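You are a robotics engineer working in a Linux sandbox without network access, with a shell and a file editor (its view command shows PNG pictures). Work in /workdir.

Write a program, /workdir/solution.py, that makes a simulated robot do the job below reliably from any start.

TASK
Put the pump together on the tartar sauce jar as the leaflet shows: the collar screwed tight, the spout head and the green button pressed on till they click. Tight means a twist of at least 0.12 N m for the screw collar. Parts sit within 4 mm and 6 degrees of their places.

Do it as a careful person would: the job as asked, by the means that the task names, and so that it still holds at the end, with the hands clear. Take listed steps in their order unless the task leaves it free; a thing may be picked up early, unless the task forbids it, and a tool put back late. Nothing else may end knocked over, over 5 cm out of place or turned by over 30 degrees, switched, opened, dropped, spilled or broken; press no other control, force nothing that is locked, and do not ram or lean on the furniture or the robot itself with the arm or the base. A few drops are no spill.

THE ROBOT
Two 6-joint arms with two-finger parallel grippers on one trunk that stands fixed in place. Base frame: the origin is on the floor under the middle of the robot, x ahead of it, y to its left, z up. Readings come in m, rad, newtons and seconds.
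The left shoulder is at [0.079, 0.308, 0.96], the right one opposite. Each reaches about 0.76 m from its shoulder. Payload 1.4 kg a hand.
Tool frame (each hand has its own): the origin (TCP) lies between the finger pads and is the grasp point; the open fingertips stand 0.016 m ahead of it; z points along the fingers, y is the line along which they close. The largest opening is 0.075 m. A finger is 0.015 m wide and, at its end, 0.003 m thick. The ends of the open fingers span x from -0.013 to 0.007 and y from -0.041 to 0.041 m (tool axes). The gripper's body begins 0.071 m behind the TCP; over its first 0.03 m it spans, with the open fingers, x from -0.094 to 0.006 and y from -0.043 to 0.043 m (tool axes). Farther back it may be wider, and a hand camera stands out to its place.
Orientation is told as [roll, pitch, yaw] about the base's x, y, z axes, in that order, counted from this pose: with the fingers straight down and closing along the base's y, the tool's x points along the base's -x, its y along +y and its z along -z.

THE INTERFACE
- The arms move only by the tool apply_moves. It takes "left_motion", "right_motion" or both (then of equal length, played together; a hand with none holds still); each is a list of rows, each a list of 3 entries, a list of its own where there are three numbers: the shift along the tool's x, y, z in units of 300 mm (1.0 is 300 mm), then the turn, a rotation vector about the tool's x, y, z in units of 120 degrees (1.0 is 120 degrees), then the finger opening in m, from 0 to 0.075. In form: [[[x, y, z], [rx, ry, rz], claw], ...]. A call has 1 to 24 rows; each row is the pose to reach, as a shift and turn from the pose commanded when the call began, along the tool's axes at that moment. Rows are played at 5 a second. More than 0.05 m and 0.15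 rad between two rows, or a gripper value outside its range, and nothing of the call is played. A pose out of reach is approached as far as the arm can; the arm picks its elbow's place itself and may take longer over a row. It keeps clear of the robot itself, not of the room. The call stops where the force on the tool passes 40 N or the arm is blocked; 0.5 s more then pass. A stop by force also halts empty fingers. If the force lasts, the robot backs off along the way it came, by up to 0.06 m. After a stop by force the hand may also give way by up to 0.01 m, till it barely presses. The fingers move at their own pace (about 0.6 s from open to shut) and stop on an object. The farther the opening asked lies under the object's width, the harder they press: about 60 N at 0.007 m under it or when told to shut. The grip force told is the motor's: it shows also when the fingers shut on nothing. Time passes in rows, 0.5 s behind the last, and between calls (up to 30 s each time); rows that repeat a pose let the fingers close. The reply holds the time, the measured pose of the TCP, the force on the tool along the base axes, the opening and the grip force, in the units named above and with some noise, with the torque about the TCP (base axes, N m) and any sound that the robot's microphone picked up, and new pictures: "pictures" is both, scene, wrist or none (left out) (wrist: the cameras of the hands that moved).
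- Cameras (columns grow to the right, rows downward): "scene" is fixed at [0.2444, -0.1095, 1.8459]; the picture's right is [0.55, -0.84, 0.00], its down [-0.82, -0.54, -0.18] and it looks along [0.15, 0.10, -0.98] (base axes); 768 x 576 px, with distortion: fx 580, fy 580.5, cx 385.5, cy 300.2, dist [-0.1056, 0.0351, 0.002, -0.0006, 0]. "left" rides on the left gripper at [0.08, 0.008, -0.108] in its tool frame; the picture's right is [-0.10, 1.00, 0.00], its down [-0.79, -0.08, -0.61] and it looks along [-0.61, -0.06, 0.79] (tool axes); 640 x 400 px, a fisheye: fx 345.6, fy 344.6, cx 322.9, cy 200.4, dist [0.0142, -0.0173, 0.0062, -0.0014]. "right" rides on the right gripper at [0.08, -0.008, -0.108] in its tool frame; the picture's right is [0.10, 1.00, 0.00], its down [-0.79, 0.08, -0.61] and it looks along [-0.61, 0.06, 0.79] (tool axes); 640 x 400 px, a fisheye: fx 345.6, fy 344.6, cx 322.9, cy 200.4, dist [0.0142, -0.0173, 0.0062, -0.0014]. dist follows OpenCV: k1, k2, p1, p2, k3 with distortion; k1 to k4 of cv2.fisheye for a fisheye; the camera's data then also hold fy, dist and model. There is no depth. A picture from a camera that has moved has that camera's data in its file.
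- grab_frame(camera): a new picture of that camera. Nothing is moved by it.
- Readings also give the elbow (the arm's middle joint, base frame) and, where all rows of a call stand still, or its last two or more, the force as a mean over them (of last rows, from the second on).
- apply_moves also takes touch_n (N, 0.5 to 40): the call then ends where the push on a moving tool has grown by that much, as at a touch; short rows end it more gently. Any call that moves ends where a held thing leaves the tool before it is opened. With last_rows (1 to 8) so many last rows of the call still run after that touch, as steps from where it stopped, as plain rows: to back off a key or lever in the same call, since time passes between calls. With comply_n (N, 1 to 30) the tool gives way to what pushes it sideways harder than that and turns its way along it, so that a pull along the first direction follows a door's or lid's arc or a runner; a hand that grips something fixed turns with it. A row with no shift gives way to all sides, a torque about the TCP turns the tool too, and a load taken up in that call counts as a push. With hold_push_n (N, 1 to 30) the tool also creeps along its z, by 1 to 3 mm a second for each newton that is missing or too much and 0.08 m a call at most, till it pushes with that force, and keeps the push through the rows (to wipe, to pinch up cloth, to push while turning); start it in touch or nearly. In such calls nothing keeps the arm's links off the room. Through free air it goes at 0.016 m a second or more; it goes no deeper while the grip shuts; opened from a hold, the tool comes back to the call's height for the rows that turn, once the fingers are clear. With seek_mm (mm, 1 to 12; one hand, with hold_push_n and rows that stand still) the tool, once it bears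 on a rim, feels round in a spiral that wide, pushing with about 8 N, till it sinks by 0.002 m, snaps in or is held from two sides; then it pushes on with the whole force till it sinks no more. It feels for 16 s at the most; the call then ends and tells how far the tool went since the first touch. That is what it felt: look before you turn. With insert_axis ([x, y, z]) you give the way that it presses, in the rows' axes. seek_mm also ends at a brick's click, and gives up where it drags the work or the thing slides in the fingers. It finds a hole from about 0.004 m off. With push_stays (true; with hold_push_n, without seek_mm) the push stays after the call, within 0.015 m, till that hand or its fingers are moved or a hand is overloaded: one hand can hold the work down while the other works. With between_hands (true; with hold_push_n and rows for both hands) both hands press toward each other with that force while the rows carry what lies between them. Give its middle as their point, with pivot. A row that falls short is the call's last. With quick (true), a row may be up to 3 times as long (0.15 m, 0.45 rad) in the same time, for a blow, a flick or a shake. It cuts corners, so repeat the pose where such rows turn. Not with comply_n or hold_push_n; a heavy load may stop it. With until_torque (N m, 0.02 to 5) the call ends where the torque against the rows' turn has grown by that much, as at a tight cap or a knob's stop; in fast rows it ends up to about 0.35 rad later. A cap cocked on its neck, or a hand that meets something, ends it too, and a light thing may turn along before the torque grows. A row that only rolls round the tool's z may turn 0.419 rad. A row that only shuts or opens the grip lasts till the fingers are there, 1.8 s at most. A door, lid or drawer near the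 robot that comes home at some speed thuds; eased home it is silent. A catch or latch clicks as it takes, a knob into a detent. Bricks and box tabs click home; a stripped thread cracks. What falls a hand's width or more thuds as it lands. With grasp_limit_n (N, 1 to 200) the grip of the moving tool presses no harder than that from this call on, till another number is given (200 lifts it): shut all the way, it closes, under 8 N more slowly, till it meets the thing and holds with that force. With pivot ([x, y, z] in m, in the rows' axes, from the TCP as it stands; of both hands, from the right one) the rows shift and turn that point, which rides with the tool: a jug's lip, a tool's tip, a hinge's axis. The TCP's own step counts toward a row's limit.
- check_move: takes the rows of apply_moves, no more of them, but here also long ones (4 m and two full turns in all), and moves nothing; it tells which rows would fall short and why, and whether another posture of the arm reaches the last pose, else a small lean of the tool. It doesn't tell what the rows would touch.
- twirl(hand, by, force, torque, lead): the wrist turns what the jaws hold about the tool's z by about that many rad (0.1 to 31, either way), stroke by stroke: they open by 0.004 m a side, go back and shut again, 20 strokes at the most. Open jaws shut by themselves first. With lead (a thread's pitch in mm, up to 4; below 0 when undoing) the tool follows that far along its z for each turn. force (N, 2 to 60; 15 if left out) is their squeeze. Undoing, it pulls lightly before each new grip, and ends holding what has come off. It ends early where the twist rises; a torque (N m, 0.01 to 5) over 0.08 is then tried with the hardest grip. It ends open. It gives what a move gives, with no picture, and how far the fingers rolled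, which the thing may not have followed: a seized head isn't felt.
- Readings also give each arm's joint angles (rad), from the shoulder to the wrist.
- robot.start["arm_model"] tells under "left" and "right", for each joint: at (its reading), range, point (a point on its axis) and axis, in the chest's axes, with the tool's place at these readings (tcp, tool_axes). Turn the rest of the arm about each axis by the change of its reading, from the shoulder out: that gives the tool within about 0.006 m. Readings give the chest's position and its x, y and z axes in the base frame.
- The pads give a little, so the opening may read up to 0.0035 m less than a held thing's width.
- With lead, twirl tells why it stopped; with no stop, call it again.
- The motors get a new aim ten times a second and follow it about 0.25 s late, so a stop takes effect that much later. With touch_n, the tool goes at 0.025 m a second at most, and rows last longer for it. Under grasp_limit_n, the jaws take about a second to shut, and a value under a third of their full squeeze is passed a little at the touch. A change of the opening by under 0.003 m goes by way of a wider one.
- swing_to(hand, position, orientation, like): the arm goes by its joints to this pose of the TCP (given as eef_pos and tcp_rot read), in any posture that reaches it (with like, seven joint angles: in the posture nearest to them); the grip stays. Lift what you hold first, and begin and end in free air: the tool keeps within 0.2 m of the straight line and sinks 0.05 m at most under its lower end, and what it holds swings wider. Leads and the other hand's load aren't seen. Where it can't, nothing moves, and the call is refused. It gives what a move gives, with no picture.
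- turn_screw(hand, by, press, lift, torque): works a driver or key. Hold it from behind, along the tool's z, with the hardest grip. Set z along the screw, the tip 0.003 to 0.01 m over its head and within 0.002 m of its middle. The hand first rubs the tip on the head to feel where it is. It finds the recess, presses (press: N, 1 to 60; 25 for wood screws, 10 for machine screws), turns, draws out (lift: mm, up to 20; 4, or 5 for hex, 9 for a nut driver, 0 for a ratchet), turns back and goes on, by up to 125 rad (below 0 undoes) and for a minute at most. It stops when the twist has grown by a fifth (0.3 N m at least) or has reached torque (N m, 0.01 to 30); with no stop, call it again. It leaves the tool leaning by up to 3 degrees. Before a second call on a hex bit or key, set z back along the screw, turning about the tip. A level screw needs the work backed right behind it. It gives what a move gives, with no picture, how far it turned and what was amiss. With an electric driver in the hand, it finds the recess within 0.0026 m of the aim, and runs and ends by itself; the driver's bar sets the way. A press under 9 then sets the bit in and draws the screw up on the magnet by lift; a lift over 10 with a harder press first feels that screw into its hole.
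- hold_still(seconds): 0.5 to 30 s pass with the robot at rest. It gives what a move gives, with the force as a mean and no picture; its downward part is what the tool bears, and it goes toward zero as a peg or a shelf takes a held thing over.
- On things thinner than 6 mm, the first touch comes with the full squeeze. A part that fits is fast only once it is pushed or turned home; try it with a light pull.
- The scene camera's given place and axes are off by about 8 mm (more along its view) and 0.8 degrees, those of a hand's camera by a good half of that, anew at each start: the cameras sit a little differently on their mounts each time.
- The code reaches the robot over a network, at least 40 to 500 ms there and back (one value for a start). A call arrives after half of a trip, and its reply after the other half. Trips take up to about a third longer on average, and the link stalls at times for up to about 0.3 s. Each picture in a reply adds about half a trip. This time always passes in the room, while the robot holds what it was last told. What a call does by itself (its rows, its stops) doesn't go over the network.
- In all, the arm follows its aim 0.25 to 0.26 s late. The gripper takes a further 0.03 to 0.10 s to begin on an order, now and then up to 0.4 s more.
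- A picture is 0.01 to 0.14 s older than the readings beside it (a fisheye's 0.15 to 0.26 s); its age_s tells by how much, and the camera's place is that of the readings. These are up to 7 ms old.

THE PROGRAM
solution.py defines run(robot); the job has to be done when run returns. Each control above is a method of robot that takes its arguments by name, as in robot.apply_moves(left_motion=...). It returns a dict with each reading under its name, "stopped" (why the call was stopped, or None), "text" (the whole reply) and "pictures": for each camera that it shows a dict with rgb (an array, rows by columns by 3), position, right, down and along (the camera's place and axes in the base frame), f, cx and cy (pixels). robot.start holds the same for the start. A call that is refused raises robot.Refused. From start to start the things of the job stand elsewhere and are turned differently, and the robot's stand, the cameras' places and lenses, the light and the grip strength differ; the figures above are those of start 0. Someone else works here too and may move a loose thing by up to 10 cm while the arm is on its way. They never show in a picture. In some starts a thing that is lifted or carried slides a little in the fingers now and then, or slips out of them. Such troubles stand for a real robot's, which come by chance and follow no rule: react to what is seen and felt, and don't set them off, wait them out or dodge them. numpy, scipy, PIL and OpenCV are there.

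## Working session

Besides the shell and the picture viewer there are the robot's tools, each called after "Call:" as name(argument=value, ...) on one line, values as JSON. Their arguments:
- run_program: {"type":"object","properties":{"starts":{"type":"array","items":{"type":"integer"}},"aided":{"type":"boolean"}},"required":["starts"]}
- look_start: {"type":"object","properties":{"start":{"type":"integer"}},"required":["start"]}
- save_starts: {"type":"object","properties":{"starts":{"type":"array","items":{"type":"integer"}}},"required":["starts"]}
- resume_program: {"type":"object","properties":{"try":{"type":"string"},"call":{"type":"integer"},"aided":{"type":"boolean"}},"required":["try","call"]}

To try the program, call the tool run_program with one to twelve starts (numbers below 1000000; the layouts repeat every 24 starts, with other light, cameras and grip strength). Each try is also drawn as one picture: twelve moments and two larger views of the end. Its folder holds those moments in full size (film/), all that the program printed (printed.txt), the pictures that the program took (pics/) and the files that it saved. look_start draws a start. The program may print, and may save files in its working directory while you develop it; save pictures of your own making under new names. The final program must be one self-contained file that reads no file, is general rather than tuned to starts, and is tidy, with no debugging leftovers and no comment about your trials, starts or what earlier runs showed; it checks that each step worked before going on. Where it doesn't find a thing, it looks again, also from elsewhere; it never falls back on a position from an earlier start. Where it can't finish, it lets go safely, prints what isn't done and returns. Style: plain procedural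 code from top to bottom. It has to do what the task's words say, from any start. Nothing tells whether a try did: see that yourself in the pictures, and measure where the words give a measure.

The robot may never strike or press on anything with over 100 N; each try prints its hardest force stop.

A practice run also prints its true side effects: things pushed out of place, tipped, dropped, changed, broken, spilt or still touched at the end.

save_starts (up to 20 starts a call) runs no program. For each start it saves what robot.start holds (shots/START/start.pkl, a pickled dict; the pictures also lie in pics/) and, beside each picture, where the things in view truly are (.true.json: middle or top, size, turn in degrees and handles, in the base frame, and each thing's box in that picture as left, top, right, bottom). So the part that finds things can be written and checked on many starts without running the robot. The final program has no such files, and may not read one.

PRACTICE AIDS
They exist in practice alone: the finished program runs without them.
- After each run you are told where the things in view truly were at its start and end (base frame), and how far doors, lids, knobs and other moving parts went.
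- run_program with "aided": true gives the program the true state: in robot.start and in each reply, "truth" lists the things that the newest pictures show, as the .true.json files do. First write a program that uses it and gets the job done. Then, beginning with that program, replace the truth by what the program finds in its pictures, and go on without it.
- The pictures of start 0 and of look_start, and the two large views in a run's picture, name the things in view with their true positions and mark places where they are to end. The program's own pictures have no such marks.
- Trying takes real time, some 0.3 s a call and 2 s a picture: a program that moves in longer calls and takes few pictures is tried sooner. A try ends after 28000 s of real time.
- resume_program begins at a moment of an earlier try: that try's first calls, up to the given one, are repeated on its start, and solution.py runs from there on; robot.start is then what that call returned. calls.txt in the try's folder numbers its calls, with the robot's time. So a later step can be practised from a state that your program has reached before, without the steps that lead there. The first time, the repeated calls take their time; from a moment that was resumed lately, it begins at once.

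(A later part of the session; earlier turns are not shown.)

```bash
cd /workdir; cat src/40_move.py; cat dev/dbg.py
```

```text
# ---------------------------------------------------------------- moving among things

def skin(part, spacing, radius):
    """Balls (x, y, z, radius) that cover one of the hand's blocks."""
    corners = part["corners"].reshape(2, 2, 2, 3)
    counts = [int(norm(np.diff(corners, axis=k)).max() / spacing) + 2 for k in range(3)]
    grid = np.einsum("ai,bj,ck,ijkd->abcd", *(np.linspace([1, 0], [0, 1], count) for count in counts), corners)
    outside = np.ones(counts, bool)
    outside[1:-1, 1:-1, 1:-1] = False
    return np.c_[grid[outside], np.full(outside.sum(), radius)]


FINGER_SKINS = [np.vstack([skin(parts[0], .01, 0), skin(parts[1], .016, .001), skin(parts[2], .02, .003)]) for parts in FINGER_BLOCKS]
HAND_SKIN = np.vstack([skin(HAND_BLOCKS[0], .02, .005), skin(HAND_BLOCKS[1], .03, .01), np.linspace([-.01, 0, -.135, .018], [.088, 0, -.116, .026], 6)])
BODY_FRONT, BODY_TOP = .16, .84


def arm_balls(arm, q, gap, load=None):
    """Middles and radii of balls that cover the arm at joint angles q, with the thing that it carries."""
    balls = [HAND_SKIN] + [balls + [0, side * gap / 2, 0, 0] for side, balls in zip((-1, 1), FINGER_SKINS)]
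    if load:
        balls.append(np.pad(edges(dict(load, pose=load["grasp"]), np.array([1.0, 0, 0]))[0], ((0, 0), (0, 1))))
    balls, (position, axes), joints = np.vstack(balls), true_pose(arm, q), chain(arm, q)[2]
    links = np.concatenate([np.linspace(joints[..., j, :], joints[..., j + 1, :], count, axis=-2) for j, count in ((1, 5), (2, 6), (3, 3))], -2)
    radii = np.r_[balls[:, 3], np.full(links.shape[-2], .055)] * (1 - .12 * arm["daring"])
    return np.concatenate([position[..., None, :] + balls[:, :3] @ back(axes), links], -2), radii


def distance(things, points, sideways=0.0, within=.06):
    """How far points are from the things, as far as that is within the limit; sideways widens the things."""
    flat = points.reshape(-1, 3).astype(np.float32)
    far = np.full(len(flat), within, np.float32)
    for thing in things:
        parts, (position, axes) = SHAPES[thing["kind"]], thing["pose"]
        size = max(norm(part["middle"] - parts[0]["middle"]) + part["size"] for part in parts) + within
        offsets = flat - (position + axes @ parts[0]["middle"]).astype(np.float32)
        near = np.flatnonzero(np.einsum("ij,ij->i", offsets, offsets) < size ** 2)
        for part in parts if len(near) else []:
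            origin, turned = compose(thing["pose"], part["pose"])
            local = (flat[near] - origin) @ turned
            out = np.hypot(*np.maximum(np.abs(local[:, :2]) - part["half"][:2], 0).T) - part["radius"] - sideways
            over = np.maximum(part["low"] - local[:, 2], local[:, 2] - part["high"])
            far[near] = np.minimum(far[near], np.where((out > 0) & (over > 0), np.hypot(out, over), np.maximum(out, over)))
    return far.reshape(points.shape[:-1])


def room(things, balls, others=None, table=TABLE):
    """How much room balls have to the table, to the robot's body, to the things and to other balls."""
    points, radii = balls
    body = np.hypot(np.maximum(points[..., 0] - BODY_FRONT, 0), np.maximum(points[..., 2] - BODY_TOP, 0)) - .028
    far = np.minimum(np.minimum(points[..., 2] - table, body), distance(things, points, .002, .09))
    some = (np.arange(len(radii)) % 3 == 0) | (radii > .015)
    for group in (others[1] > others[1].max() - .02, others[1] <= others[1].max() - .02) if others else ():
        apart, nearest = cKDTree(others[0][..., group, :].reshape(-1, 3)).query(points[..., some, :], distance_upper_bound=.2)
        far[..., some] = np.minimum(far[..., some], apart - others[1][group][nearest % group.sum()] - .015)
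    return (far - radii).min(-1)


def other_arm(world, arm):
    return world["arms"]["right" if arm["side"] > 0 else "left"]


def present_balls(arm):
    return arm_balls(arm, arm["q"], arm["gap"], arm["held"])


def lying(world, *but):
    """The known things that no hand holds."""
    held = [arm["held"] for arm in world["arms"].values()]
    return [thing for thing in world["things"] if not any(thing is other for other in held + list(but))]


def named(world, kind):
    return next(thing for thing in world["things"] if thing["kind"] == kind)


def forget(world, *things):
    world["things"] = [thing for thing in world["things"] if not any(thing is other for other in things)]


def lose(thing, words):
    thing["lost"] = True
    raise Setback(words)


def check_hold(arm):
    """Raises a setback if what the hand carried has left its fingers."""
    if arm["held"] and arm["gap"] < arm["held"]["least gap"]:
        thing, arm["held"] = arm["held"], None
        lose(thing, f"the {thing['kind']} slipped out of the fingers")


def go_along(world, arm, path, free=True, **options):
    reply = follow(world, {arm["name"]: path + path[-1:]}, free, **options)
    check_hold(arm)
    if reply["stopped"] and free:
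        raise Setback(f"the {arm['name']} arm was stopped: {reply['stopped']}")
    return reply


def go_straight(world, arm, goal, step=.012, free=True, **options):
    return go_along(world, arm, tool_line(arm, goal, step), free, **options)


def dip(world, arm, drop):
    """Lowers the hand by the shoulder alone, so that friction keeps the other joints where they are."""
    step = np.eye(6)[1] * -drop / chain(arm, arm["q"])[1][2, 1]
    return go_along(world, arm, list(np.linspace(arm["q"], arm["q"] + step, int(abs(drop) / .004) + 2)[1:]), free=False)


def find_way(world, arm, goal):
    """The shortest of some ways to the joint angles that keeps clear of everything, and the room that it has to spare."""
    things, others, gap = lying(world), present_balls(other_arm(world, arm)), max(arm["gap"], arm["opening"])
    ends, picker = np.array([arm["q"], goal]), np.random.default_rng(1)
    end_room, end_places = room(things, arm_balls(arm, ends, gap, arm["held"]), others), true_pose(arm, ends)[0]
    vias = []
    for q, outward in zip(ends, heading(-arm["side"] * ends[:, 0])):
        shifts = np.array([rise * UP - draw * outward for rise, draw in ((.05, 0), (.1, .03), (.16, .07), (.02, .08), (.08, .16), (.22, .15))])
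        position, axes = true_pose(arm, q)
        high = np.array([q[0], -.1, 1.5, .9, 1.57, q[5]])
        vias.append([q, *solve(arm, (position + shifts, axes), q)[0], (q + high) / 2, high])
    ways = [np.array([ends[0], first, second, ends[1]]) for first in vias[0] for second in vias[1]]
    ways.sort(key=lambda way: np.abs(np.diff(way, axis=0) * [1.5, 1.5, 1.2, .7, .6, .4]).max(1).sum() + .1 * np.diff(way, axis=0).any(1).sum())
    lowest, highest = arm["range"][:, 0] + .07, arm["range"][:, 1] - .07
    lowest[2], best = LEAST_ELBOW + .25, (-np.inf, None)
    for count in range(len(ways) + 60):
        way = ways[count] if count < len(ways) else best[1] + picker.normal(size=(4, 6)) * [[0], [.15], [.15], [0]]
        way[1:3] = np.clip(way[1:3], np.minimum(lowest, ends.min(0)), np.maximum(highest, ends.max(0)))
        path = [q for first, second in zip(way, way[1:]) if (first != second).any() for q in joint_line(arm, first, second)] or [goal]
        steps = np.vstack([path, (np.array(path[1:] + path[-1:]) + path) / 2])
        away = norm(true_pose(arm, steps)[0][:, None] - end_places)
        need = np.minimum((end_room - .002 + .2 * away).min(1), .025)
        spare = (room(things, arm_balls(arm, steps, gap, arm["held"]), others) - need).min()
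        best = max(best, (spare, way, path), key=lambda found: found[0])
        if spare >= 0:
            break
    note("travel", arm["name"], count, "spare", best[0], "ends", end_room * 1e3, "rows", len(best[2]))  #DBG
    return best[2], best[0]


def regain(world, arm):
    """Makes the commanded pose known again, where a stop or the end of the arm's reach has left it in doubt."""
    if arm["astray"] and arm["q"][2] > LEAST_ELBOW + .2:
        note("REGAIN", arm["name"], (arm["aim"] - arm["q"]) * 1e3)  #DBG
        with suppress(world["robot"].Refused):
            swing(world, arm, arm["q"])


def travel(world, arm, goal, then=None):
    """Takes the arm to the joint angles. Where it is to go on to those of then, the other arm makes way if need be."""
    other = other_arm(world, arm)
    regain(world, arm)
    if then is not None and (room([], arm_balls(arm, np.array([goal, then]), WIDE, arm["held"]), present_balls(other), -np.inf) < .025 + world["elbow room"]).any():
        park(world, other)
    path, spare = find_way(world, arm, goal)
    if (spare < 0 or world["elbow room"]) and then is not None and not parked(other):
        park(world, other)
        path, spare = find_way(world, arm, goal)
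    if spare < -.012:
        raise NoWay(f"no free way for the {arm['name']} arm")
    arm["fix"] = SAME
    go_along(world, arm, path)
    arm["astray"] |= np.abs(arm["aim"] - arm["q"]).max() > .06
    if arm["astray"]:
        regain(world, arm)
        go_along(world, arm, joint_line(arm, arm["q"], goal))


def rest_angles(arm):
    return solve(arm, (np.array([.2, .5 * arm["side"], 1.0]), tool_axes(.3 * arm["side"], .1)))[0]


def parked(arm):
    return np.abs(arm["q"] - rest_angles(arm)).max() < .1


def park(world, arm):
    if not parked(arm):
        travel(world, arm, rest_angles(arm))


def strain(q):
    """How awkward postures are: near full stretch or near the ends of the wrist's travel."""
    near_ends = [(.95 - q[..., 2]) / .4, (.72 - q[..., 2]) / .1, (q[..., 2] - 2.45) / .1, (np.abs(q[..., 3]) - 1.3) / .2,
                 (np.abs(q[..., 5]) - 1.6) / .3, (np.abs(q[..., 5]) - 1.87) / .05, (np.abs(q[..., 0]) - .8) / .3]
    return sum(np.maximum(excess, 0) ** 2 for excess in near_ends) + (q[..., 4] - 1.57) ** 2 + .5 * (np.abs(q[..., 5]) - .9) ** 2


def ease(arm, poses, rises, gap, things, others=None):
    """What it costs the arm to bring the tool down to each of the poses through the rises; infinite where it can't."""
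    position, axes = poses[0].reshape(-1, 3), poses[1].reshape(-1, 3, 3)
    cost, left, q = np.zeros(len(position)), np.flatnonzero(axes[:, 2, 2] < .2), None
    for rise in rises:
        if len(left):
            q, reached = solve(arm, (position[left] + rise * UP, axes[left]), q)
            left, q = left[reached], q[reached]
        if len(left):
            free = room(things, arm_balls(arm, q, gap), others)
            cost[left] = np.maximum(cost[left], strain(q) + (np.maximum(min(rise * .7, .015) - free, 0) / .006) ** 2)
            left, q = left[free > -.0005], q[free > -.0005]
    cost[np.setdiff1d(np.arange(len(cost)), left)] = np.inf
    return cost.reshape(poses[0].shape[:-1])


def look(world, *arms):
    """Placed views from the cameras of these arms, which stand still for it."""
    for _ in range(3):
        before = [tool_pose(arm)[0] for arm in arms]
        pictures = command(world, {arm["name"]: [arm["aim"]] for arm in arms}, pictures="wrist")["pictures"]
        if max(norm(tool_pose(arm)[0] - was) for arm, was in zip(arms, before)) < .005:
            break
        note("  RESTLESS", [norm(tool_pose(arm)[0] - was) for arm, was in zip(arms, before)])  #DBG
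    for arm in arms:
        check_hold(arm)
    views = [new_view(world, arm["name"], pictures[arm["name"]]) for arm in arms]
    expected = [expected_pose(world, view) for view in views]  #DBG
    register(world, views, .015)
    for view, was in zip(views, expected):  #DBG
        view["truth"] = world["reply"].get("truth")  #DBG
        world.setdefault("shots", []).append(view)  #DBG
        note("  look", view["name"], len(world["shots"]) - 1, "ties", view["ties"], pose_error(view["pose"], was) * 1e3, "t", view["t"])  #DBG
    return views


def adopt(world, views):
    """Takes the cameras' places in fitted views for where the hands truly are."""
    for view in views:
        arm = world["arms"][view["name"]]
        arm["fix"] = compose(arm["fix"], compose(invert(tool_pose(arm)), compose(view["pose"], invert(arm["camera"]))))


def watch(world, arm, target, facing=None, drop=.0, slopes=(.2, .35, .5, .7, .95), distances=(.21, .24, .28, .34, .41)):
    """Brings the arm's camera to look at a point, toward the heading facing or else across the other camera's line of sight.

    It leaves the other hand room to go down by drop.
    """
    azimuth, slope, far = (a.ravel() for a in np.meshgrid(np.arange(-2.4, 2.41, .2), slopes, distances))
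    lines, other = heading(azimuth) * np.cos(slope)[:, None] - UP * np.sin(slope)[:, None], other_arm(world, arm)
    axes = tool_axes(azimuth, 1.15 - slope)
    poses, cost = (target - lines * far[:, None] - axes @ arm["camera"][0], axes), 8 * far + np.abs(slope - slopes[0])
    points, radii = present_balls(other)
    cost -= .4 * (norm(poses[0] - tool_pose(arm)[0]) < .02)
    if facing is None:
        cost += 3 * (heading(azimuth) @ unit((target - compose(tool_pose(other), other["camera"])[0]) * [1, 1, 0])) ** 2
    else:
        cost -= 4 * np.cos(azimuth - facing)
    cost += ease(arm, raised(poses, -.02), [.02], WIDE, lying(world), (np.stack([points, points - UP * drop / 2, points - UP * drop]), radii + .028 + world["elbow room"]))
    blockers = placed(thing_solids([thing for thing in lying(world) if distance([thing], target) > .02]))
    for k in np.argsort(cost)[:min(30, np.isfinite(cost).sum())]:
        if not hidden(target - lines[k] * far[k], target[None], blockers)[0]:
            note("watch", arm["name"], azimuth[k], slope[k], far[k], cost[k])  #DBG
            arm["opening"] = WIDE
            if norm(poses[0][k] - tool_pose(arm)[0]) > .02 or arm["gap"] < WIDE - .005:
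                travel(world, arm, solve(arm, (poses[0][k], poses[1][k]))[0])
            return True
    return False

import time as _time, pickle as _pickle, os as _os
np.set_printoptions(suppress=True, precision=2, linewidth=200)
_LOG = None
def note(*a):
    global _LOG
    if _os.environ.get("NOTE_STDOUT"):
        print(*[round(float(x), 4) if isinstance(x, (float, np.floating)) else x for x in a]); return
    if _LOG is None: _LOG = open("notes.txt", "a")
    print(*[round(float(x), 4) if isinstance(x, (float, np.floating)) else x for x in a], file=_LOG, flush=True)
def dump(name, thing):
    _pickle.dump(thing, open(name + ".pkl", "wb"))
def bare(world):
    return {k: v for k, v in world.items() if k not in ("robot", "reply", "troubles")}
def resume(robot, path):
    got = _pickle.load(open("/workdir/runs/" + path + ".pkl", "rb"))
    world = got[0] if isinstance(got, tuple) else got
    world["robot"] = Counted(robot, world.get("n", 0))
    for a in world["arms"].values(): a.setdefault("fix", SAME); a.setdefault("astray", False); a["daring"] = 0
    world["elbow room"] = 0.0; world.setdefault("flaws", []); world["tried"] = []; world["troubles"] = (Setback, robot.Refused); world.setdefault("front", find_front(world["marks"]))
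    take_readings(world, robot.start)
    return world
import signal as _signal
def _late(*a): raise TimeoutError("watchdog")
def watchdog(real=1200, cpu=300):
    _signal.signal(_signal.SIGALRM, _late); _signal.alarm(real)
    _signal.signal(_signal.SIGPROF, _late); _signal.setitimer(_signal.ITIMER_PROF, cpu)
if "/runs/" in _os.getcwd(): watchdog()

CALL_LIMIT = [420]
class Counted:
    def __init__(s, robot, n=0): s._r, s.n, s.start, s.Refused = robot, n, robot.start, robot.Refused
    def __getattr__(s, k):
        f = getattr(s._r, k)
        def g(**a):
            s.n += 1
            if s.n > CALL_LIMIT[0]: raise TimeoutError("too many calls")
            r = f(**a)
            if "/runs/" in _os.getcwd():
                known = ("left_", "right_", "chest ", "t:", "truth")
                extra = [l for l in r.get("text", "").split("\n") if l.strip() and not l.startswith(known)]
                with open("texts.txt", "a") as out: print(s.n, k, r.get("t"), {x: y for x, y in a.items() if "motion" not in x and k != "swing_to"}, [len(y) for x, y in a.items() if "motion" in x], " | ".join(extra)[:400], file=out)
            return r
        return g
def checkpoint(world, tag):
    n = getattr(world["robot"], "n", 0)
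    note("CHECKPOINT", tag, "call", n, "t", world["reply"]["t"], "cpu", _time.process_time())
    if "/runs/" in _os.getcwd(): dump(f"cp{n}_{tag}", dict({k: v for k, v in bare(world).items() if k not in ("shots", "log", "views")}, n=n))
def dump_shots(world):
    keep = ("rgb", "pose", "name", "f", "fy", "cx", "cy", "dist", "model", "arms", "q", "play", "gap", "truth", "fitted", "ties", "t", "given", "aim")
    dump("shots", dict(bare(world), views=None, shots=[{k: v[k] for k in keep if k in v} for v in world.get("shots", [])]))
KIND={'steel sauce jar':'jar','square jar lid':'lid','pump barrel':'barrel','valve ball':'ball','pump spring':'spring','pump plunger':'plunger','portion ring':'ring','screw collar':'collar','spout head':'spout','push button':'button','grey pump board':'pump board','grey spout board':'spout board'}
def tell(world, *kinds):
    r = world["reply"]
    if r.get("truth"): note("   truth", [(KIND[t["name"]], t["centre"], t["foot_top_z"], t["tilt"], t["yaw"]) for t in r.get("truth", []) if t["name"] in KIND and (KIND[t["name"]] in kinds or not kinds and t["centre"][2] > .79)])

def heard(reply):
    text = reply.get("text", "")
    lines = [l for l in text.split("\n") if any(w in l.lower() for w in ("click", "sound", "thud", "crack", "heard", "microphone"))]
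    if lines: note("HEARD", reply["t"], lines)
```

```bash
cd /workdir; cat src/10_base.py src/25_shapes.py; cat dev/mock.py
```

```text
"""Puts the sauce pump together on the jar, as the leaflet shows.

The arms first calibrate themselves on the grain of the table and find the parts. The jar is
drawn to where both arms work well, and each part is then gripped, lined up under both hand
cameras, set in and checked. Lengths are in m, angles in rad, poses are (position, axes).
"""
import re
from contextlib import suppress

import cv2
import numpy as np
from scipy.ndimage import map_coordinates
from scipy.spatial import ConvexHull, cKDTree
from scipy.spatial.transform import Rotation

TABLE = 0.74
UP = np.array([0.0, 0.0, 1.0])
FINGERS_DOWN = np.diag([-1.0, 1.0, -1.0])
WIDE = 0.075
PARTS = ["lid", "barrel", "ball", "spring", "plunger", "collar", "ring", "ring", "spout", "button"]
DROP_IN, SNAP_ON = ("ball", "spring"), ("spout", "button")
CUBE = np.array([[x, y, z] for x in (-1, 1) for y in (-1, 1) for z in (-1, 1)])


class Setback(Exception):
    """A step that didn't go as meant; it may be tried again after a new look."""


class NoWay(Setback):
    """No move was found that keeps the usual margins."""


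class NotFound(Setback):
    """A thing didn't show in a search of the whole table."""


# ---------------------------------------------------------------- geometry

def turn(vector):
    """Rotation matrices of rotation vectors."""
    vector = np.asarray(vector, float)
    return Rotation.from_rotvec(vector.reshape(-1, 3)).as_matrix().reshape(vector.shape[:-1] + (3, 3))


def turn_vector(matrix):
    """Rotation vectors of rotation matrices."""
    return Rotation.from_matrix(matrix.reshape(-1, 3, 3)).as_rotvec().reshape(matrix.shape[:-1])


def apply(matrix, vector):
    return np.einsum("...ij,...j->...i", matrix, vector)


def back(matrix):
    return np.swapaxes(matrix, -1, -2)


def norm(vector):
    return np.linalg.norm(vector, axis=-1)


def unit(vector):
    return vector / (norm(vector)[..., None] + 1e-12)


def wrap(angle, period=2 * np.pi):
    return (angle + period / 2) % period - period / 2


def heading(yaw):
    return np.stack([np.cos(yaw), np.sin(yaw), 0 * yaw], -1)


def tool_axes(yaw, tilt):
    """Fingers down, then leaned forward by tilt toward the heading yaw."""
    return turn(np.multiply.outer(yaw, UP)) @ turn(np.multiply.outer(tilt, [0, -1, 0])) @ FINGERS_DOWN


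def pose_error(goal, pose):
    return np.concatenate([goal[0] - pose[0], turn_vector(goal[1] @ back(pose[1]))], -1)


def compose(outer, inner):
    return outer[0] + apply(outer[1], inner[0]), outer[1] @ inner[1]


def invert(pose):
    return -apply(back(pose[1]), pose[0]), back(pose[1])


def raised(pose, height):
    return pose[0] + np.multiply.outer(height, UP), pose[1]


def spot(pose, height):
    """The point at that height on a thing's own axis."""
    return pose[0] + pose[1][..., 2] * height


def yaw_of(axes):
    return np.arctan2(axes[..., 1, 0], axes[..., 0, 0])


def lean_of(axes):
    return np.arccos(np.clip(axes[..., 2, 2], -1, 1))


def nudge(pose, change):
    return pose[0] + change[..., :3], turn(change[..., 3:]) @ pose[1]


# ---------------------------------------------------------------- shapes

def solid(low, high, radius, bore=0, half=(0, 0), at=(0, 0, 0), lean=0.0, ball=False):
    """A prism along z, sizes in mm: a rectangle of the half sizes with a rim of the radius round it.

    It is kept as the planes that bound it, and as points and directions along its edges.
    """
    low, high, radius, bore, half = low / 1000, high / 1000, radius / 1000, bore / 1000, np.array([*half, 0]) / 1000
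    pose = np.array(at) / 1000, turn([0, lean, 0])
    normals = np.vstack([heading(np.arange(16) * np.pi / 8), UP, -UP])
    bounds = np.r_[np.abs(normals[:16]) @ half + radius, high, -low]
    if ball:
        normals[:16] = unit(normals[:16] + UP * np.tile([.5, -.5], 8)[:, None])
        bounds = radius * (.88 + normals[:, 2])
    rings = [] if ball else [(low, radius, half), (high, radius, half)] + ([(high, bore, half)] if bore else [])
    points, along = [np.zeros((0, 3))], [np.zeros((0, 3))]
    for height, size, core in rings:
        outward = heading((np.arange(181) + .5) * np.pi / 90)
        ring = np.sign(outward) * core + outward * size + UP * height
        length = np.r_[0, np.cumsum(norm(np.diff(ring, axis=0)))]
        count = int(np.clip(length[-1] / .005, 12, 48))
        marks = (np.arange(count) + .5) * length[-1] / count
        here, ahead = (np.stack([np.interp(marks + step, length, ring[:, k]) for k in range(3)], 1) for step in (-2e-4, 2e-4))
        points.append((here + ahead) / 2)
        along.append(unit(ahead - here))
    normals = normals @ pose[1].T
    return dict(low=low, high=high, radius=radius, half=half, pose=pose, ball=ball, planes=np.c_[normals, bounds + normals @ pose[0]],
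                middle=pose[0] + pose[1] @ UP * (low + high) / 2, size=np.hypot(norm(half) + radius, (high - low) / 2),
                points=pose[0] + np.vstack(points) @ pose[1].T, along=np.vstack(along) @ pose[1].T)


def block(corners):
    """A convex solid through its corners."""
    planes = np.unique(np.round(ConvexHull(corners).equations, 6), axis=0) * [1, 1, 1, -1]
    return dict(planes=np.resize(planes, (18, 4)), middle=corners.mean(0), size=norm(corners - corners.mean(0)).max(), corners=corners)


SHAPES = {
    "jar": [solid(0, 8, 5, half=(58, 58)), solid(8, 124, 5.5, bore=3, half=(46.3, 46.3))],
    "lid": [solid(7, 10, .5, half=(55, 55)), solid(10, 34.3, 21, bore=16.5), solid(0, 7, 1, half=(46.5, 46.5))],
    "barrel": [solid(5, 120, 15.5), solid(120, 123, 21), solid(123, 134, 15.7, bore=12.7)],
    "ball": [solid(0, 14, 7, ball=True)],
    "spring": [solid(.8, 69.6, 10.8)],
    "plunger": [solid(0, 19.6, 11.2), solid(19.6, 104.3, 5.7)],
    "collar": [solid(.5, 30.5, 26.4, bore=6.6), solid(.5, 20, 21.5)],
    "ring": [solid(.6, 10.6, 13, bore=6.5)],
    "spout": [solid(0, 29.5, 14.8), solid(29.5, 38.5, 4.8), solid(15, 79, 5.5, at=(0, 0, 22), lean=-1.6), solid(1, 15.5, 5.5, at=(-82.5, 0, 0))],
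    "button": [solid(1, 12, 18.7)],
    "pump board": [solid(0, 8, 12, half=(123, 98)), solid(8, 30, 20.5, bore=16.5, at=(-75, 65, 0)), solid(8, 30, 6, at=(-75, -5, 0)), solid(8, 18, 6, at=(-75, -68, 0))],
    "spout board": [solid(0, 8, 12, half=(123, 98)), solid(8, 18, 15.5, at=(80, 65, 0)), solid(8, 19, 5.3, at=(-5, -55, 0))],
    "leaflet": [solid(0, 330, 1, half=(60, 200), at=(55, 0, -27), lean=.46)],
}
# A finger's outline in the tool's axes, with y counted outward from its pad.
FINGER_OUTLINE = np.array([[-32.7, .9, -15], [-6.5, 0, 15.3], [5.2, 0, 16], [6.2, 2.4, 16], [6, 7.4, -11], [6.2, 20, -42]]) / 1000
FINGER_BLOCKS = [[block(np.array([[x, y * side, z] for z, rear, thick in levels for x in (rear, 6.3) for y in (0, thick)]) / 1000)
                  for levels in ([(16, -7, 2.5), (-11, -30, 7.5)], [(-11, -30, 7.5), (-45, -58, 22)], [(-45, -58, 22), (-70, -94, 25)])]
                 for side in (-1, 1)]
HAND_BLOCKS = [block(np.array([[x, y, z] for x in xs for y in (-width, width) for z in zs]) / 1000)
               for xs, width, zs in (((-94, 7), 46, (-66, -100)), ((-80, -8), 36, (-100, -200)))]


def finger_shift(gap, side):
    return np.array([0, side * gap / 2, 0])


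def hand_solids(pose, gap):
    """The hand's blocks, each with its pose."""
    fingers = [(part, (pose[0] + pose[1] @ finger_shift(gap, side), pose[1])) for side, parts in zip((-1, 1), FINGER_BLOCKS) for part in parts]
    return fingers + [(part, pose) for part in HAND_BLOCKS]


def middle_of(thing):
    return thing["pose"][0] + thing["pose"][1] @ SHAPES[thing["kind"]][0]["middle"]


def thing_solids(things):
    return [(part, thing["pose"]) for thing in things for part in SHAPES[thing["kind"]]]


def placed(solids):
    """The planes, middles and sizes of solids in the base frame."""
    planes, middles = np.zeros((len(solids), 18, 4), np.float32), np.zeros((len(solids), 3))
    for k, (part, (position, axes)) in enumerate(solids):
        normals = part["planes"][:, :3] @ axes.T
        planes[k], middles[k] = np.c_[normals, part["planes"][:, 3] + normals @ position], position + axes @ part["middle"]
    return planes, middles, np.array([part["size"] for part, _ in solids])


def hidden(eye, points, blockers, shrink=.0008):
    """Which points can't be seen from the eye for the placed solids."""
    planes, middles, sizes = blockers
    rays = (points - eye).astype(np.float32)
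    ahead = np.clip((middles - eye) @ rays.T / (rays * rays).sum(1), 0, 1)
    solids, lines = np.nonzero(norm(eye + ahead[..., None] * rays - middles[:, None]) < sizes[:, None])
    room = (planes[..., 3] - shrink - planes[..., :3] @ eye.astype(np.float32))[solids]
    pace = apply(planes[solids, :, :3], rays[lines]) + 1e-12
    enter, leave = np.where(pace < 0, room / pace, 0).max(1), np.where(pace > 0, room / pace, 1).min(1)
    return np.bincount(lines, enter < np.minimum(leave, 1), len(points)) > 0


def edges(thing, eye):
    """Points along a thing's edges and its outline as seen from the eye, and their directions."""
    position, axes = thing["pose"]
    points, along = [], []
    for part in SHAPES[thing["kind"]]:
        origin, turned = part["pose"]
        seen_from = ((eye - position) @ axes - origin) @ turned
        if part["ball"]:
            # A mirror ball shows the table in its lower part; what stands out is the line where the table's image ends.
            spokes = unit(unit(seen_from - part["middle"]) + unit(heading(np.arange(21) * np.pi / 10) - UP * .1) @ axes)
            points.append(part["middle"] + unit(spokes[1:] + spokes[:-1]) * part["radius"])
            along.append(unit(spokes[1:] - spokes[:-1]))
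            continue
        points.append(part["points"])
        along.append(part["along"])
        heights = np.linspace(part["low"], part["high"], 2 * min(int((part["high"] - part["low"]) / .004), 14) + 1)[1::2]
        for side in (-1, 1):
            corner = np.zeros(3)
            for _ in range(2):
                x, y, _ = seen_from - corner
                outward = heading(np.arctan2(y, x) + side * np.arccos(part["radius"] / max(np.hypot(x, y), part["radius"])))
                corner = np.sign(outward) * part["half"]
            points.append(origin + (corner + outward * part["radius"] + heights[:, None] * UP) @ turned.T)
            along.append(np.tile(turned[:, 2], (len(heights), 1)))
    return position + np.vstack(points) @ axes.T, np.vstack(along) @ axes.T


import sys,time,os,traceback
os.environ["OMP_NUM_THREADS"]=os.environ["OPENBLAS_NUM_THREADS"]="1"
from data import *
import core
exec(open('/workdir/dev/t_job.py').read(),core.__dict__)
GAP={'lid':.0426,'barrel':.0297,'collar':.0514,'plunger':.0107,'ring':.0249,'spring':.0211,'ball':.0123,'spout':.029,'button':.036,'jar':.002}
class Mock:
    Refused=KeyError
    def __init__(s,w):
        s.w=w;s.q={n:a['q'].copy() for n,a in w['arms'].items()};s.aim={n:a['aim'].copy() for n,a in w['arms'].items()};s.gap={n:WIDE for n in s.q};s.t=0;s.n=0;s.pics=0;s.rng=np.random.default_rng(0);s.twist=0;s.shut={}
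    def reply(s,stopped=None,text=''):
        r=dict(t=s.t,stopped=stopped,text=text,pictures={})
        for n,a in s.w['arms'].items():
            p,R=chain(a,s.q[n])[0]
            r.update({n+'_eef_pos':p,n+'_tcp_rot':Rotation.from_matrix(R@FINGERS_DOWN).as_euler('xyz'),n+'_joint angles':np.insert(s.q[n],2,0),n+'_gripper_width':s.gap[n],n+'_force':np.zeros(3),n+'_ft_torque':np.array([0,0,.5*(s.twist>5)]),n+'_gripper_force':0})
        return r
    def apply_moves(s,**k):
        s.n+=1;stopped=None;text=''
        for n,a in s.w['arms'].items():
            rows=k.get(n+'_motion')
            if not rows: continue
            assert len(rows)<=24
            base=chain(a,s.aim[n])[0];last=base
            for sh,tu,op in rows:
                P=compose(base,(np.array(sh)*.3,turn(np.array(tu)*np.radians(120))));e=pose_error(P,last);last=P
                assert norm(e[:3])<=.05 and norm(e[3:])<=.15 and 0<=op<=WIDE,(e,op)
                s.aim[n]=angles_for(a,P,s.aim[n])[0]
                s.q[n]=np.clip(s.q[n],s.aim[n]-FRICTION_LAG[1],s.aim[n]-FRICTION_LAG[0])
                if k.get('until_torque'):
                    s.twist+=.1
                    if s.twist>5: stopped='torque';s.aim[n]=s.q[n].copy();break
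            if op==0:
                p=compose(true_pose(a,s.q[n]),(PINCH,np.eye(3)))[0]
                if not s.shut.get(n):
                    T=[t for t in s.w['things'] if t['kind'] in GAP]
                    t=a['held'] or (min(T,key=lambda t:distance([t],p)+ (0.004 if t.get('seated') and t['kind']!='collar' else 0)) if T else None)
                    s.gap[n]=GAP[t['kind']] if t and (a['held'] or distance([t],p)<.005) else 0
            else: s.gap[n]=op
            s.shut[n]=op==0
            if a['held'] and a['held']['kind'] in('spout','button') and s.hard: text='heard: click'
        if 'grasp_limit_n' in k: s.hard=k['grasp_limit_n']>50
        s.t+=.2*len(rows if rows else k.get('left_motion'))+.9
        return s.reply(stopped,text)
    hard=False
    def swing_to(s,hand,like,**k):
        s.aim[hand]=np.array(like)[JOINTS];s.q[hand]=s.aim[hand].copy();s.n+=1;s.t+=2
        return s.reply()
def run_layout(L,verbose):
    w,views,T=true_world(L);things,_,behind=pickle.load(open('/workdir/dev/found/%d.pkl'%L,'rb'))
    for t in things: t.pop('print',None)
    w['elbow room']=0.;w['flaws']=[];w['troubles']=(core.Setback,);w['front']=find_front(w['marks']);w['shots']=[];w['things']=things;w['behind']=behind;log=[]
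    core.note=(lambda *a:print(*[round(float(x),4) if isinstance(x,(float,np.floating)) else x for x in a])) if verbose else lambda *a:log.append(a)
    for n,a in w['arms'].items():
        x,y,z,yaw,tilt,lean,_=LOOKOUTS[-1 if a['side']>0 else 0]
        a['q']=a['aim']=solve(a,(np.array([x,y*a['side'],z]),tool_axes(yaw*a['side'],tilt)))[0];a['held']=None;a['astray']=False;a['opening']=WIDE;a['lag']=FRICTION_LAG.copy()
    m=w['robot']=Mock(w);take_readings(w,m.reply())
    REAL['read_label'](w,views)
    jar=named(w,'jar');tj=[t for t in T if t['kind']=='jar'][0];k=int(round(wrap(yaw_of(tj['pose'][1])-yaw_of(jar['pose'][1]))/np.pi*2))%4
    def look(world,*arms):
        m.pics+=len(arms);m.t+=1.1
        return [dict(name=a['name'],pose=compose(tool_pose(a),a['camera']),ties=50) for a in arms]
    def fit(things,*a,**k):
        for t in things: t.update(score=.3,seen=100)
    def read_label(world,views):
        jar=named(world,'jar')
        for side,seen in enumerate(jar.setdefault('print',[[],[],[],[]])):
            nrm=-(jar['pose'][1]@turn(UP*side*np.pi/2))[:,1]
            for v in views:
                line=v['pose'][0]-spot(jar['pose'],.06)-nrm*.053
                if unit(line)@nrm*345/norm(line)>400: seen.append(.04 if side==k else .01)
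    def locate(world,kind):
        t=[t for t in world['things'] if t['kind']==kind and not t.get('seated')][0];t['lost']=False;return t
    core.look,core.fit,core.read_label,core.locate=look,fit,read_label,locate
    t0=time.process_time();ok='OK'
    try:
        core.persist(w,core.bring_jar)
        for i,kind in enumerate(core.PARTS):
            core.persist(w,core.mount,kind,core.PARTS[:i+1].count(kind))
            if kind=='collar': core.persist(w,core.tighten)
        core.stand_back(w)
    except core.Setback as e: ok='FAIL %s'%e
    except Exception: ok='CRASH';traceback.print_exc()
    print('L',L,ok,'sim %.0f calls %d pics %d cpu %.0f'%(m.t,m.n,m.pics,time.process_time()-t0))
    print('    goal',[(np.round(a[1][:2],2).tolist(),round(float(a[5]),2),round(float(a[6]),2)) for a in log if a[0]=='jar goal'][:1],'drags',[(a[1],round(float(a[3].min()),1)) for a in log if a[0]=='DRAG'],'clear',[(a[1],round(float(a[2]),1)) for a in log if a[0]=='CLEAR'])
    print('    ',*['%s:%s%.1f%s'%(a[1],a[3][0],a[2],'>%.1f'%a[5] if np.isfinite(a[5]) else '') for a in log if a[0]=='FETCH'])
    bad=[round(float(a[4])*1e3) for a in log if a[0]=='travel' and a[4]<-.002]
    if bad: print('     spare',bad)
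    sys.stdout.flush()
REAL=dict(read_label=core.read_label)
if __name__=='__main__':
    v='-v' in sys.argv
    for L in [int(a) for a in sys.argv[1:] if a!='-v']: run_layout(L,v)
```

```bash
cd /workdir; cat src/20_arm.py src/55_search.py
```

```text
# ---------------------------------------------------------------- the arms

JOINTS = [0, 1, 3, 4, 5, 6]
# What parts the true tool from the one that is read: the tool's seat (shift, turn), the joints'
# zeros, their sag under the arm's weight, their play, and the shift of the arm's foot.
ERROR_GUESS = np.array([0] * 12 + [0, -.01, -.02, -.04, -.04, 0] + [.0035, .0006, 0, .0006, .002, .002] + [0] * 3)
ERROR_SPREAD = np.array([.006] * 3 + [.04] * 3 + [.012, .02, .025, .03, .025, .01]
                        + [1e-5, .006, .015, .03, .03, 1e-5] + [.0005] * 6 + [.0015] * 3)
# How far each joint trails its command when it has turned down and up.
FRICTION_LAG = np.array([[-.006, -.018, -.015, -.016, -.011, -.011], [.006, .023, .012, .013, .011, .011]])
# The least step that friction lets each joint make, how far off it may come to rest, and its stiffness in N m a rad.
JOINT_JUMP = np.array([.002, .007, .015, .007, .003, .006])
JOINT_SCATTER = np.array([.003, .003, .005, .0035, .0015, .004])
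JOINT_STIFFNESS = np.array([80, 80, 80, 13, 10, 10])
# With its elbow bent by less than this, the arm no longer follows its commands steadily.
LEAST_ELBOW = .5
JOINT_CHOICES = (np.arange(64)[:, None] >> np.arange(6)) & 1
SAME = np.zeros(3), np.eye(3)


def new_arm(start, name):
    model, chest = start["arm_model"][name], np.array(start["chest position"])
    side = 1 if name == "left" else -1
    camera_axes = np.array([[-.0976 * side, .9952, 0], [-.787, -.0772 * side, -.6121], [-.6092, -.0597 * side, .7908]])
    arm = dict(name=name, side=side, zero=np.array(model["at"])[JOINTS], range=np.array(model["range"])[JOINTS],
               points=np.array(model["point"])[JOINTS] + chest, axes=unit(np.array(model["axis"])[JOINTS]),
               tool=(np.array(model["tcp"]) + chest, turn(turn_vector(np.array(model["tool_axes"]).T))),
               camera=(np.array([.08, .0085 * side, -.1083]), turn(turn_vector(camera_axes.T))),
               errors=ERROR_GUESS.copy(), fix=SAME, lag=FRICTION_LAG.copy(), opening=WIDE, held=None, astray=True, daring=0)
    arm["q"] = arm["aim"] = arm["zero"].copy()
    arm["play"] = np.zeros(6)
    return arm


def chain(arm, q):
    """The tool's pose as it is read at joint angles q, its Jacobian, and a point on each joint's axis."""
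    q = np.asarray(q, float)
    turns = turn(arm["axes"] * (q - arm["zero"])[..., None])
    pose = np.zeros(q.shape[:-1] + (3,)), np.broadcast_to(np.eye(3), q.shape[:-1] + (3, 3))
    axes, points = [], []
    for j, (axis, point) in enumerate(zip(arm["axes"], arm["points"])):
        axes.append(pose[1] @ axis)
        points.append(pose[0] + pose[1] @ point)
        pose = compose(pose, (point - turns[..., j, :, :] @ point, turns[..., j, :, :]))
    pose, axes, points = compose(pose, arm["tool"]), np.stack(axes, -2), np.stack(points, -2)
    return pose, back(np.concatenate([np.cross(axes, pose[0][..., None, :] - points), axes], -1)), points


def weight_arms(arm, q):
    """Each joint's lever on the weight of the hand."""
    pose, jacobian, _ = chain(arm, q)
    lever = pose[1] @ [-.044, 0, -.12]
    return jacobian[..., 2, :] + jacobian[..., 3, :] * lever[..., 1:2] - jacobian[..., 4, :] * lever[..., 0:1]


def bend(arm, q, play=0.0):
    """How far the joints truly are from their readings."""
    errors = arm["errors"]
    return errors[6:12] + errors[12:18] * weight_arms(arm, q) - errors[18:24] * play


def tool_seat(arm):
    """The true tool in the axes of the one that is read, with the fix that the last look found for this posture."""
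    return compose((arm["errors"][:3], turn(arm["errors"][3:6])), arm["fix"])


def true_pose(arm, q, play=0.0):
    position, axes = compose(chain(arm, q + bend(arm, q, play))[0], tool_seat(arm))
    return position + arm["errors"][24:], axes


def tool_pose(arm):
    return true_pose(arm, arm["q"], arm["play"])


def angles_for(arm, goal, q, margin=0.0):
    """Joint angles near q at which the tool is read to be at goal, and whether it gets there."""
    shape, weights = q.shape, np.array([1, 1, 1, .2, .2, .2])
    position, axes, q = goal[0].reshape(-1, 3), np.broadcast_to(goal[1], shape[:-1] + (3, 3)).reshape(-1, 3, 3), q.reshape(-1, 6).copy()
    busy, miss = np.arange(len(q)), np.full(len(q), np.inf)
    for _ in range(25):
        pose, jacobian, _ = chain(arm, q[busy])
        error, jacobian = pose_error((position[busy], axes[busy]), pose) * weights, jacobian * weights[:, None]
        step = np.linalg.solve(back(jacobian) @ jacobian + 5e-5 * np.eye(6), apply(back(jacobian), error)[..., None])[..., 0]
        step *= .35 / np.maximum(np.abs(step).max(-1, keepdims=True), .35)
        q[busy] = np.clip(q[busy] + step, arm["range"][:, 0] + margin, arm["range"][:, 1] - margin)
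        gaining = norm(error) < .97 * miss[busy]
        miss[busy] = norm(error)
        busy = busy[gaining & (miss[busy] > 2e-5)]
        if not len(busy):
            break
    return q.reshape(shape), (miss < 5e-4).reshape(shape[:-1])


def solve(arm, goal, q=None):
    """Joint angles that bring the tool truly to goal, near q if that is given, and whether they do."""
    if q is None:
        away = goal[0] - arm["points"][0]
        q = np.zeros(away.shape[:-1] + (6,)) + [0, .4, 1.7, .6, 1.57, 0]
        q[..., 0] = -arm["side"] * np.arctan2(away[..., 1], away[..., 0])
        q[..., 5] = np.clip(wrap(q[..., 0] + arm["side"] * np.arctan2(-goal[1][..., 0, 1], goal[1][..., 1, 1])), -1.9, 1.9)
    read = compose((goal[0] - arm["errors"][24:], goal[1]), invert(tool_seat(arm)))
    bent, reached = angles_for(arm, read, np.broadcast_to(q, read[0].shape[:-1] + (6,)), .09 - .02 * arm["daring"])
    q = np.clip(bent - bend(arm, bent - arm["errors"][6:12]), arm["range"][:, 0] + .04, arm["range"][:, 1] - .04)
    return q, reached & (q[..., 2] > LEAST_ELBOW - .08 * arm["daring"])


def take_readings(world, reply):
    world["reply"] = reply
    heard(reply)  #DBG
    for name, arm in world["arms"].items():
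        axes = Rotation.from_euler("xyz", reply[name + "_tcp_rot"]).as_matrix() @ FINGERS_DOWN
        told = np.array(reply[name + "_joint angles"])[JOINTS]
        arm["q"] = angles_for(arm, (np.array(reply[name + "_eef_pos"]), axes), told)[0]
        arm["play"] = np.tanh((arm["aim"] - arm["q"]) / .005)
        arm["gap"] = reply[name + "_gripper_width"]
        arm["force"] = np.array(reply[name + "_force"])
        if arm["held"]:
            arm["held"]["pose"] = compose(tool_pose(arm), arm["held"]["grasp"])
            if arm["held"]["kind"] in SNAP_ON and re.search("heard:.*(snap|click)", reply["text"]):
                arm["held"]["seated"] = True
        world.setdefault("log", []).append((name, reply["t"], arm["q"], arm["aim"], arm["force"], np.array(reply[name + "_ft_torque"]), arm["gap"]))  #DBG


def swing(world, arm, q):
    """Goes to q by an absolute command, after which the commanded pose is known again."""
    position, axes = chain(arm, q)[0]
    reply = world["robot"].swing_to(hand=arm["name"], position=position.tolist(),
                                    orientation=Rotation.from_matrix(axes @ FINGERS_DOWN).as_euler("xyz").tolist(),
                                    like=np.insert(q, 2, 0).tolist())
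    arm.update(aim=q, astray=False)
    take_readings(world, reply)


def row_count(arm, start, end, shift, angle):
    """How many rows of at most that shift and angle a move takes that is straight in the joints."""
    poses = chain(arm, np.linspace(start, end, 9))[0]
    steps = pose_error((poses[0][1:], poses[1][1:]), (poses[0][:-1], poses[1][:-1]))
    return 1 + (8 * np.maximum(norm(steps[..., :3]) / shift, norm(steps[..., 3:]) / angle).max(0)).astype(int)


def short_rows(arm, aims):
    """The commanded joint angles, with rows put in where a step would be too long for one."""
    aims = np.vstack([arm["aim"], aims])
    counts = row_count(arm, aims[:-1], aims[1:], .047, .142)
    return np.vstack([np.linspace(start, end, count + 1)[1:] for start, end, count in zip(aims, aims[1:], counts)])


def command(world, aims, **options):
    """Plays rows of commanded joint angles, given by the arm's name. Returns the last reply."""
    aims = {name: short_rows(world["arms"][name], rows) for name, rows in aims.items()}
    count = max(len(rows) for rows in aims.values())
    for first in range(0, count, 24):
        request, played = {key: value for key, value in options.items() if key != "pictures" or first + 24 >= count}, {}
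        for name, rows in aims.items():
            arm = world["arms"][name]
            rows = rows[np.minimum(np.arange(first, min(first + 24, count)), len(rows) - 1)]
            shift, axes = compose(invert(chain(arm, arm["aim"])[0]), chain(arm, rows)[0])
            request[name + "_motion"] = [[s, t, arm["opening"]] for s, t in zip((shift / .3).tolist(), (turn_vector(axes) / np.radians(120)).tolist())]
            played[name] = np.vstack([arm["aim"], rows])
        reply = world["robot"].apply_moves(**request)
        short = re.search(r"(\w+) hand out of reach.*?\(row (\d+): .*?short by ([\d.]+) m", reply["text"])
        for name, rows in played.items():
            last, share = rows[:int(short[2]) + 1][-2:] if short else rows[-2:], 0
            if short and short[1] == name:
                share = min(float(short[3]) / (norm(np.diff(chain(world["arms"][name], last)[0][0], axis=0))[0] + 1e-6), 1)
            world["arms"][name]["aim"] = share * last[0] + (1 - share) * last[1]
        take_readings(world, reply)
        if short:
            note("SHORT", short[0])  #DBG
            world["elbow room"] += .012
            for name in aims:
                world["arms"][name]["astray"] = True
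            raise Setback(f"the {short[1]} arm had to keep clear of the robot")
        if reply["stopped"]:
            note("STOPPED", reply["stopped"])  #DBG
            for name in aims:
                world["arms"][name].update(aim=world["arms"][name]["q"], astray=True)
            break
    return reply


def lead(arm, path):
    """Commands that lead each joint along the path by as much as it trails."""
    aims, last, ahead = [], arm["q"], arm["aim"] - arm["q"]
    for q in path:
        moves = np.abs(q - last) > .0015
        ahead = np.where(moves, np.where(q > last, arm["lag"][1], arm["lag"][0]), ahead)
        last = np.where(moves, q, last)
        aims.append(last + ahead)
    return aims


def follow(world, paths, free=True, **options):
    """Takes the named arms along paths of joint angles; in free air it learns how far they trail."""
    before = {name: world["arms"][name]["aim"] for name in paths}
    reply = command(world, {name: lead(world["arms"][name], path) for name, path in paths.items()}, **options)
    for name in paths if free and not reply["stopped"] else []:
        arm = world["arms"][name]
        trail = arm["aim"] - arm["q"]
        for lag, usual in zip(arm["lag"], FRICTION_LAG):
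            seen = (np.abs(arm["aim"] - before[name]) > .001) & (trail * usual > 0)
            lag += seen * .5 * (np.clip(trail / usual, .3, 2.2) * usual - lag)
    return reply


def joint_line(arm, start, end):
    """Rows from start to end, straight in the joints, that begin and end gently."""
    count = row_count(arm, start, end, .036, .11)
    speed = np.minimum(np.minimum(np.arange(count + 1) + .5, np.arange(count + 1)[::-1] + .5), 1)
    return list(start + (np.cumsum(speed) / speed.sum())[:, None] * (end - start))


def tool_line(arm, goal, step=.012):
    """Rows that take the tool straight from where it is to goal."""
    start = tool_pose(arm)
    error = pose_error(goal, start)
    count = int(max(norm(error[:3]), norm(error[3:]) / 4) / step) + 1
    return list(solve(arm, nudge(start, np.linspace(0, 1, count + 1)[1:, None] * error), arm["q"])[0])


def point_jacobian(arm, point):
    """How a point that rides with the tool, given in the base frame, follows the joints."""
    jacobian = chain(arm, arm["q"])[1]
    jacobian[:3] += np.cross(jacobian[3:].T, point - tool_pose(arm)[0]).T
    return jacobian


def misfit(error, within):
    """An error of pose as a share of its limits: sideways, in height, in lean and in yaw."""
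    return max(np.array([norm(error[:2]), abs(error[2]), norm(error[3:5]), abs(error[5])]) / within)


def settle(world, arm, goal, point, within, tries=8):
    """Nudges the joints till a point that rides with the tool is where it is at goal, within the limits of misfit.

    A joint can't make less than its jump, so each nudge uses only the joints that promise the best result.
    """
    weights, marker = 1 / np.repeat(within, (2, 1, 2, 1)), (point, np.eye(3))
    for count in range(tries):
        now = compose(tool_pose(arm), marker)
        error, jacobian = pose_error(compose(goal, marker), now), point_jacobian(arm, now[0]) * weights[:, None]
        choices = jacobian * JOINT_CHOICES[:, None]
        steps = np.linalg.solve(back(choices) @ choices + 100 * np.eye(6), (error * weights @ choices)[..., None])[..., 0]
        steps = np.sign(steps) * np.clip(np.abs(steps), JOINT_JUMP, .1) * JOINT_CHOICES
        costs = norm(error * weights - steps @ jacobian.T) ** 2 + JOINT_CHOICES @ (JOINT_SCATTER * norm(jacobian.T)) ** 2 + 100 * norm(steps) ** 2
        if misfit(error, within) < 1 or costs.argmin() == 0:
            break
        before = arm["q"]  #DBG
        if follow(world, {arm["name"]: [arm["q"] + steps[costs.argmin()]] * 2})["stopped"]:
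            raise Setback(f"the {arm['name']} hand met something")
        note("    nudge", error * 1e3, "ask", steps[costs.argmin()] * 1e3, "got", (arm["q"] - before) * 1e3)  #DBG
    note("  settled", count, pose_error(compose(goal, marker), compose(tool_pose(arm), marker)) * 1e3)  #DBG


# ---------------------------------------------------------------- looking again

SEARCH_SPOTS = [(.42, .25), (.42, -.25), (.45, 0), (.6, .15), (.6, -.15), (.42, .45), (.42, -.45)]


def pump(world):
    """The jar and what sits on it."""
    return [thing for thing in world["things"] if thing["kind"] == "jar" or thing.get("seated")]


def carry(things, before, after):
    """Moves things along with one that went from before to after."""
    for thing in things:
        thing["pose"] = compose(compose(after, invert(before)), thing["pose"])


def views_of(world, target):
    """Views of a point from above: some from each empty hand that can get near, and the scene camera's."""
    views = []
    for arm in sorted(world["arms"].values(), key=parked):
        toward = np.arctan2(*(target - arm["points"][0])[1::-1])
        for aside in () if arm["held"] else (-.9, .9):
            before = arm["q"]
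            if watch(world, arm, target, toward + aside, slopes=(.9, .7, 1.1), distances=(.26, .3, .36)) and (aside < 0 or norm(arm["q"] - before) > .1):
                views += look(world, arm)
        park(world, arm)
    views.append(new_view(world, "scene", world["robot"].grab_frame(camera="scene")["pictures"]["scene"]))
    register(world, views[-1:], .015)
    return views


def find_pump(world, views, least):
    """Finds the jar anew by the lid that sits on it. Tells whether it did."""
    parts, jar, lid = pump(world), named(world, "jar"), named(world, "lid")
    forget(world, *parts)
    found = not find(world, ["lid"], views, lid["pose"][0][2] - TABLE, least)
    if found:
        position, axes = world["things"].pop()["pose"]
        turned = wrap(yaw_of(axes) - yaw_of(lid["pose"][1]), np.pi / 2)
        carry(parts, lid["pose"], (np.r_[position[:2], lid["pose"][0][2]], turn(turned * UP) @ lid["pose"][1]))
        jar.update(lost=False, print=[[], [], [], []])
    world["things"] += parts
    return found


def search(world, kind, lost=None):
    """Looks for a thing of the kind, first where it was lost and then all over the table.

    What shows only from afar is looked at again from near by. The longer it looks, the less sure it has to be.
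    """
    views, covered = [], kind == "jar" and len(pump(world)) > 1
    spots = ([lost["pose"][0][:2]] if lost else []) + SEARCH_SPOTS
    if not covered:
        forget(world, lost)
    for count, least in enumerate(np.linspace(.26, LEAST_SCORE, len(spots) + 1), 1):
        views += views_of(world, np.r_[spots[(count - 1) % len(spots)], TABLE + (.17 if kind == "jar" else .05)])
        if not (find_pump(world, views, least) if covered else not find(world, [kind], views, least=least)):
            continue
        thing = lost if covered else world["things"][-1]
        if covered or count > len(SEARCH_SPOTS) or norm(spots[:count] - middle_of(thing)[:2]).min() < .11:
            if any(other["kind"] == "jar" for other in world["things"]):
                read_label(world, views)
            return thing
        forget(world, thing)
        spots.insert(count, middle_of(thing)[:2])
    raise NotFound(f"the {kind} can't be found")


def locate(world, kind):
    """A thing of the kind that isn't set in yet; if none is known, it is searched for."""
    known = [thing for thing in world["things"] if thing["kind"] == kind and not thing.get("seated")]
    return known[0] if known else search(world, kind)
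```

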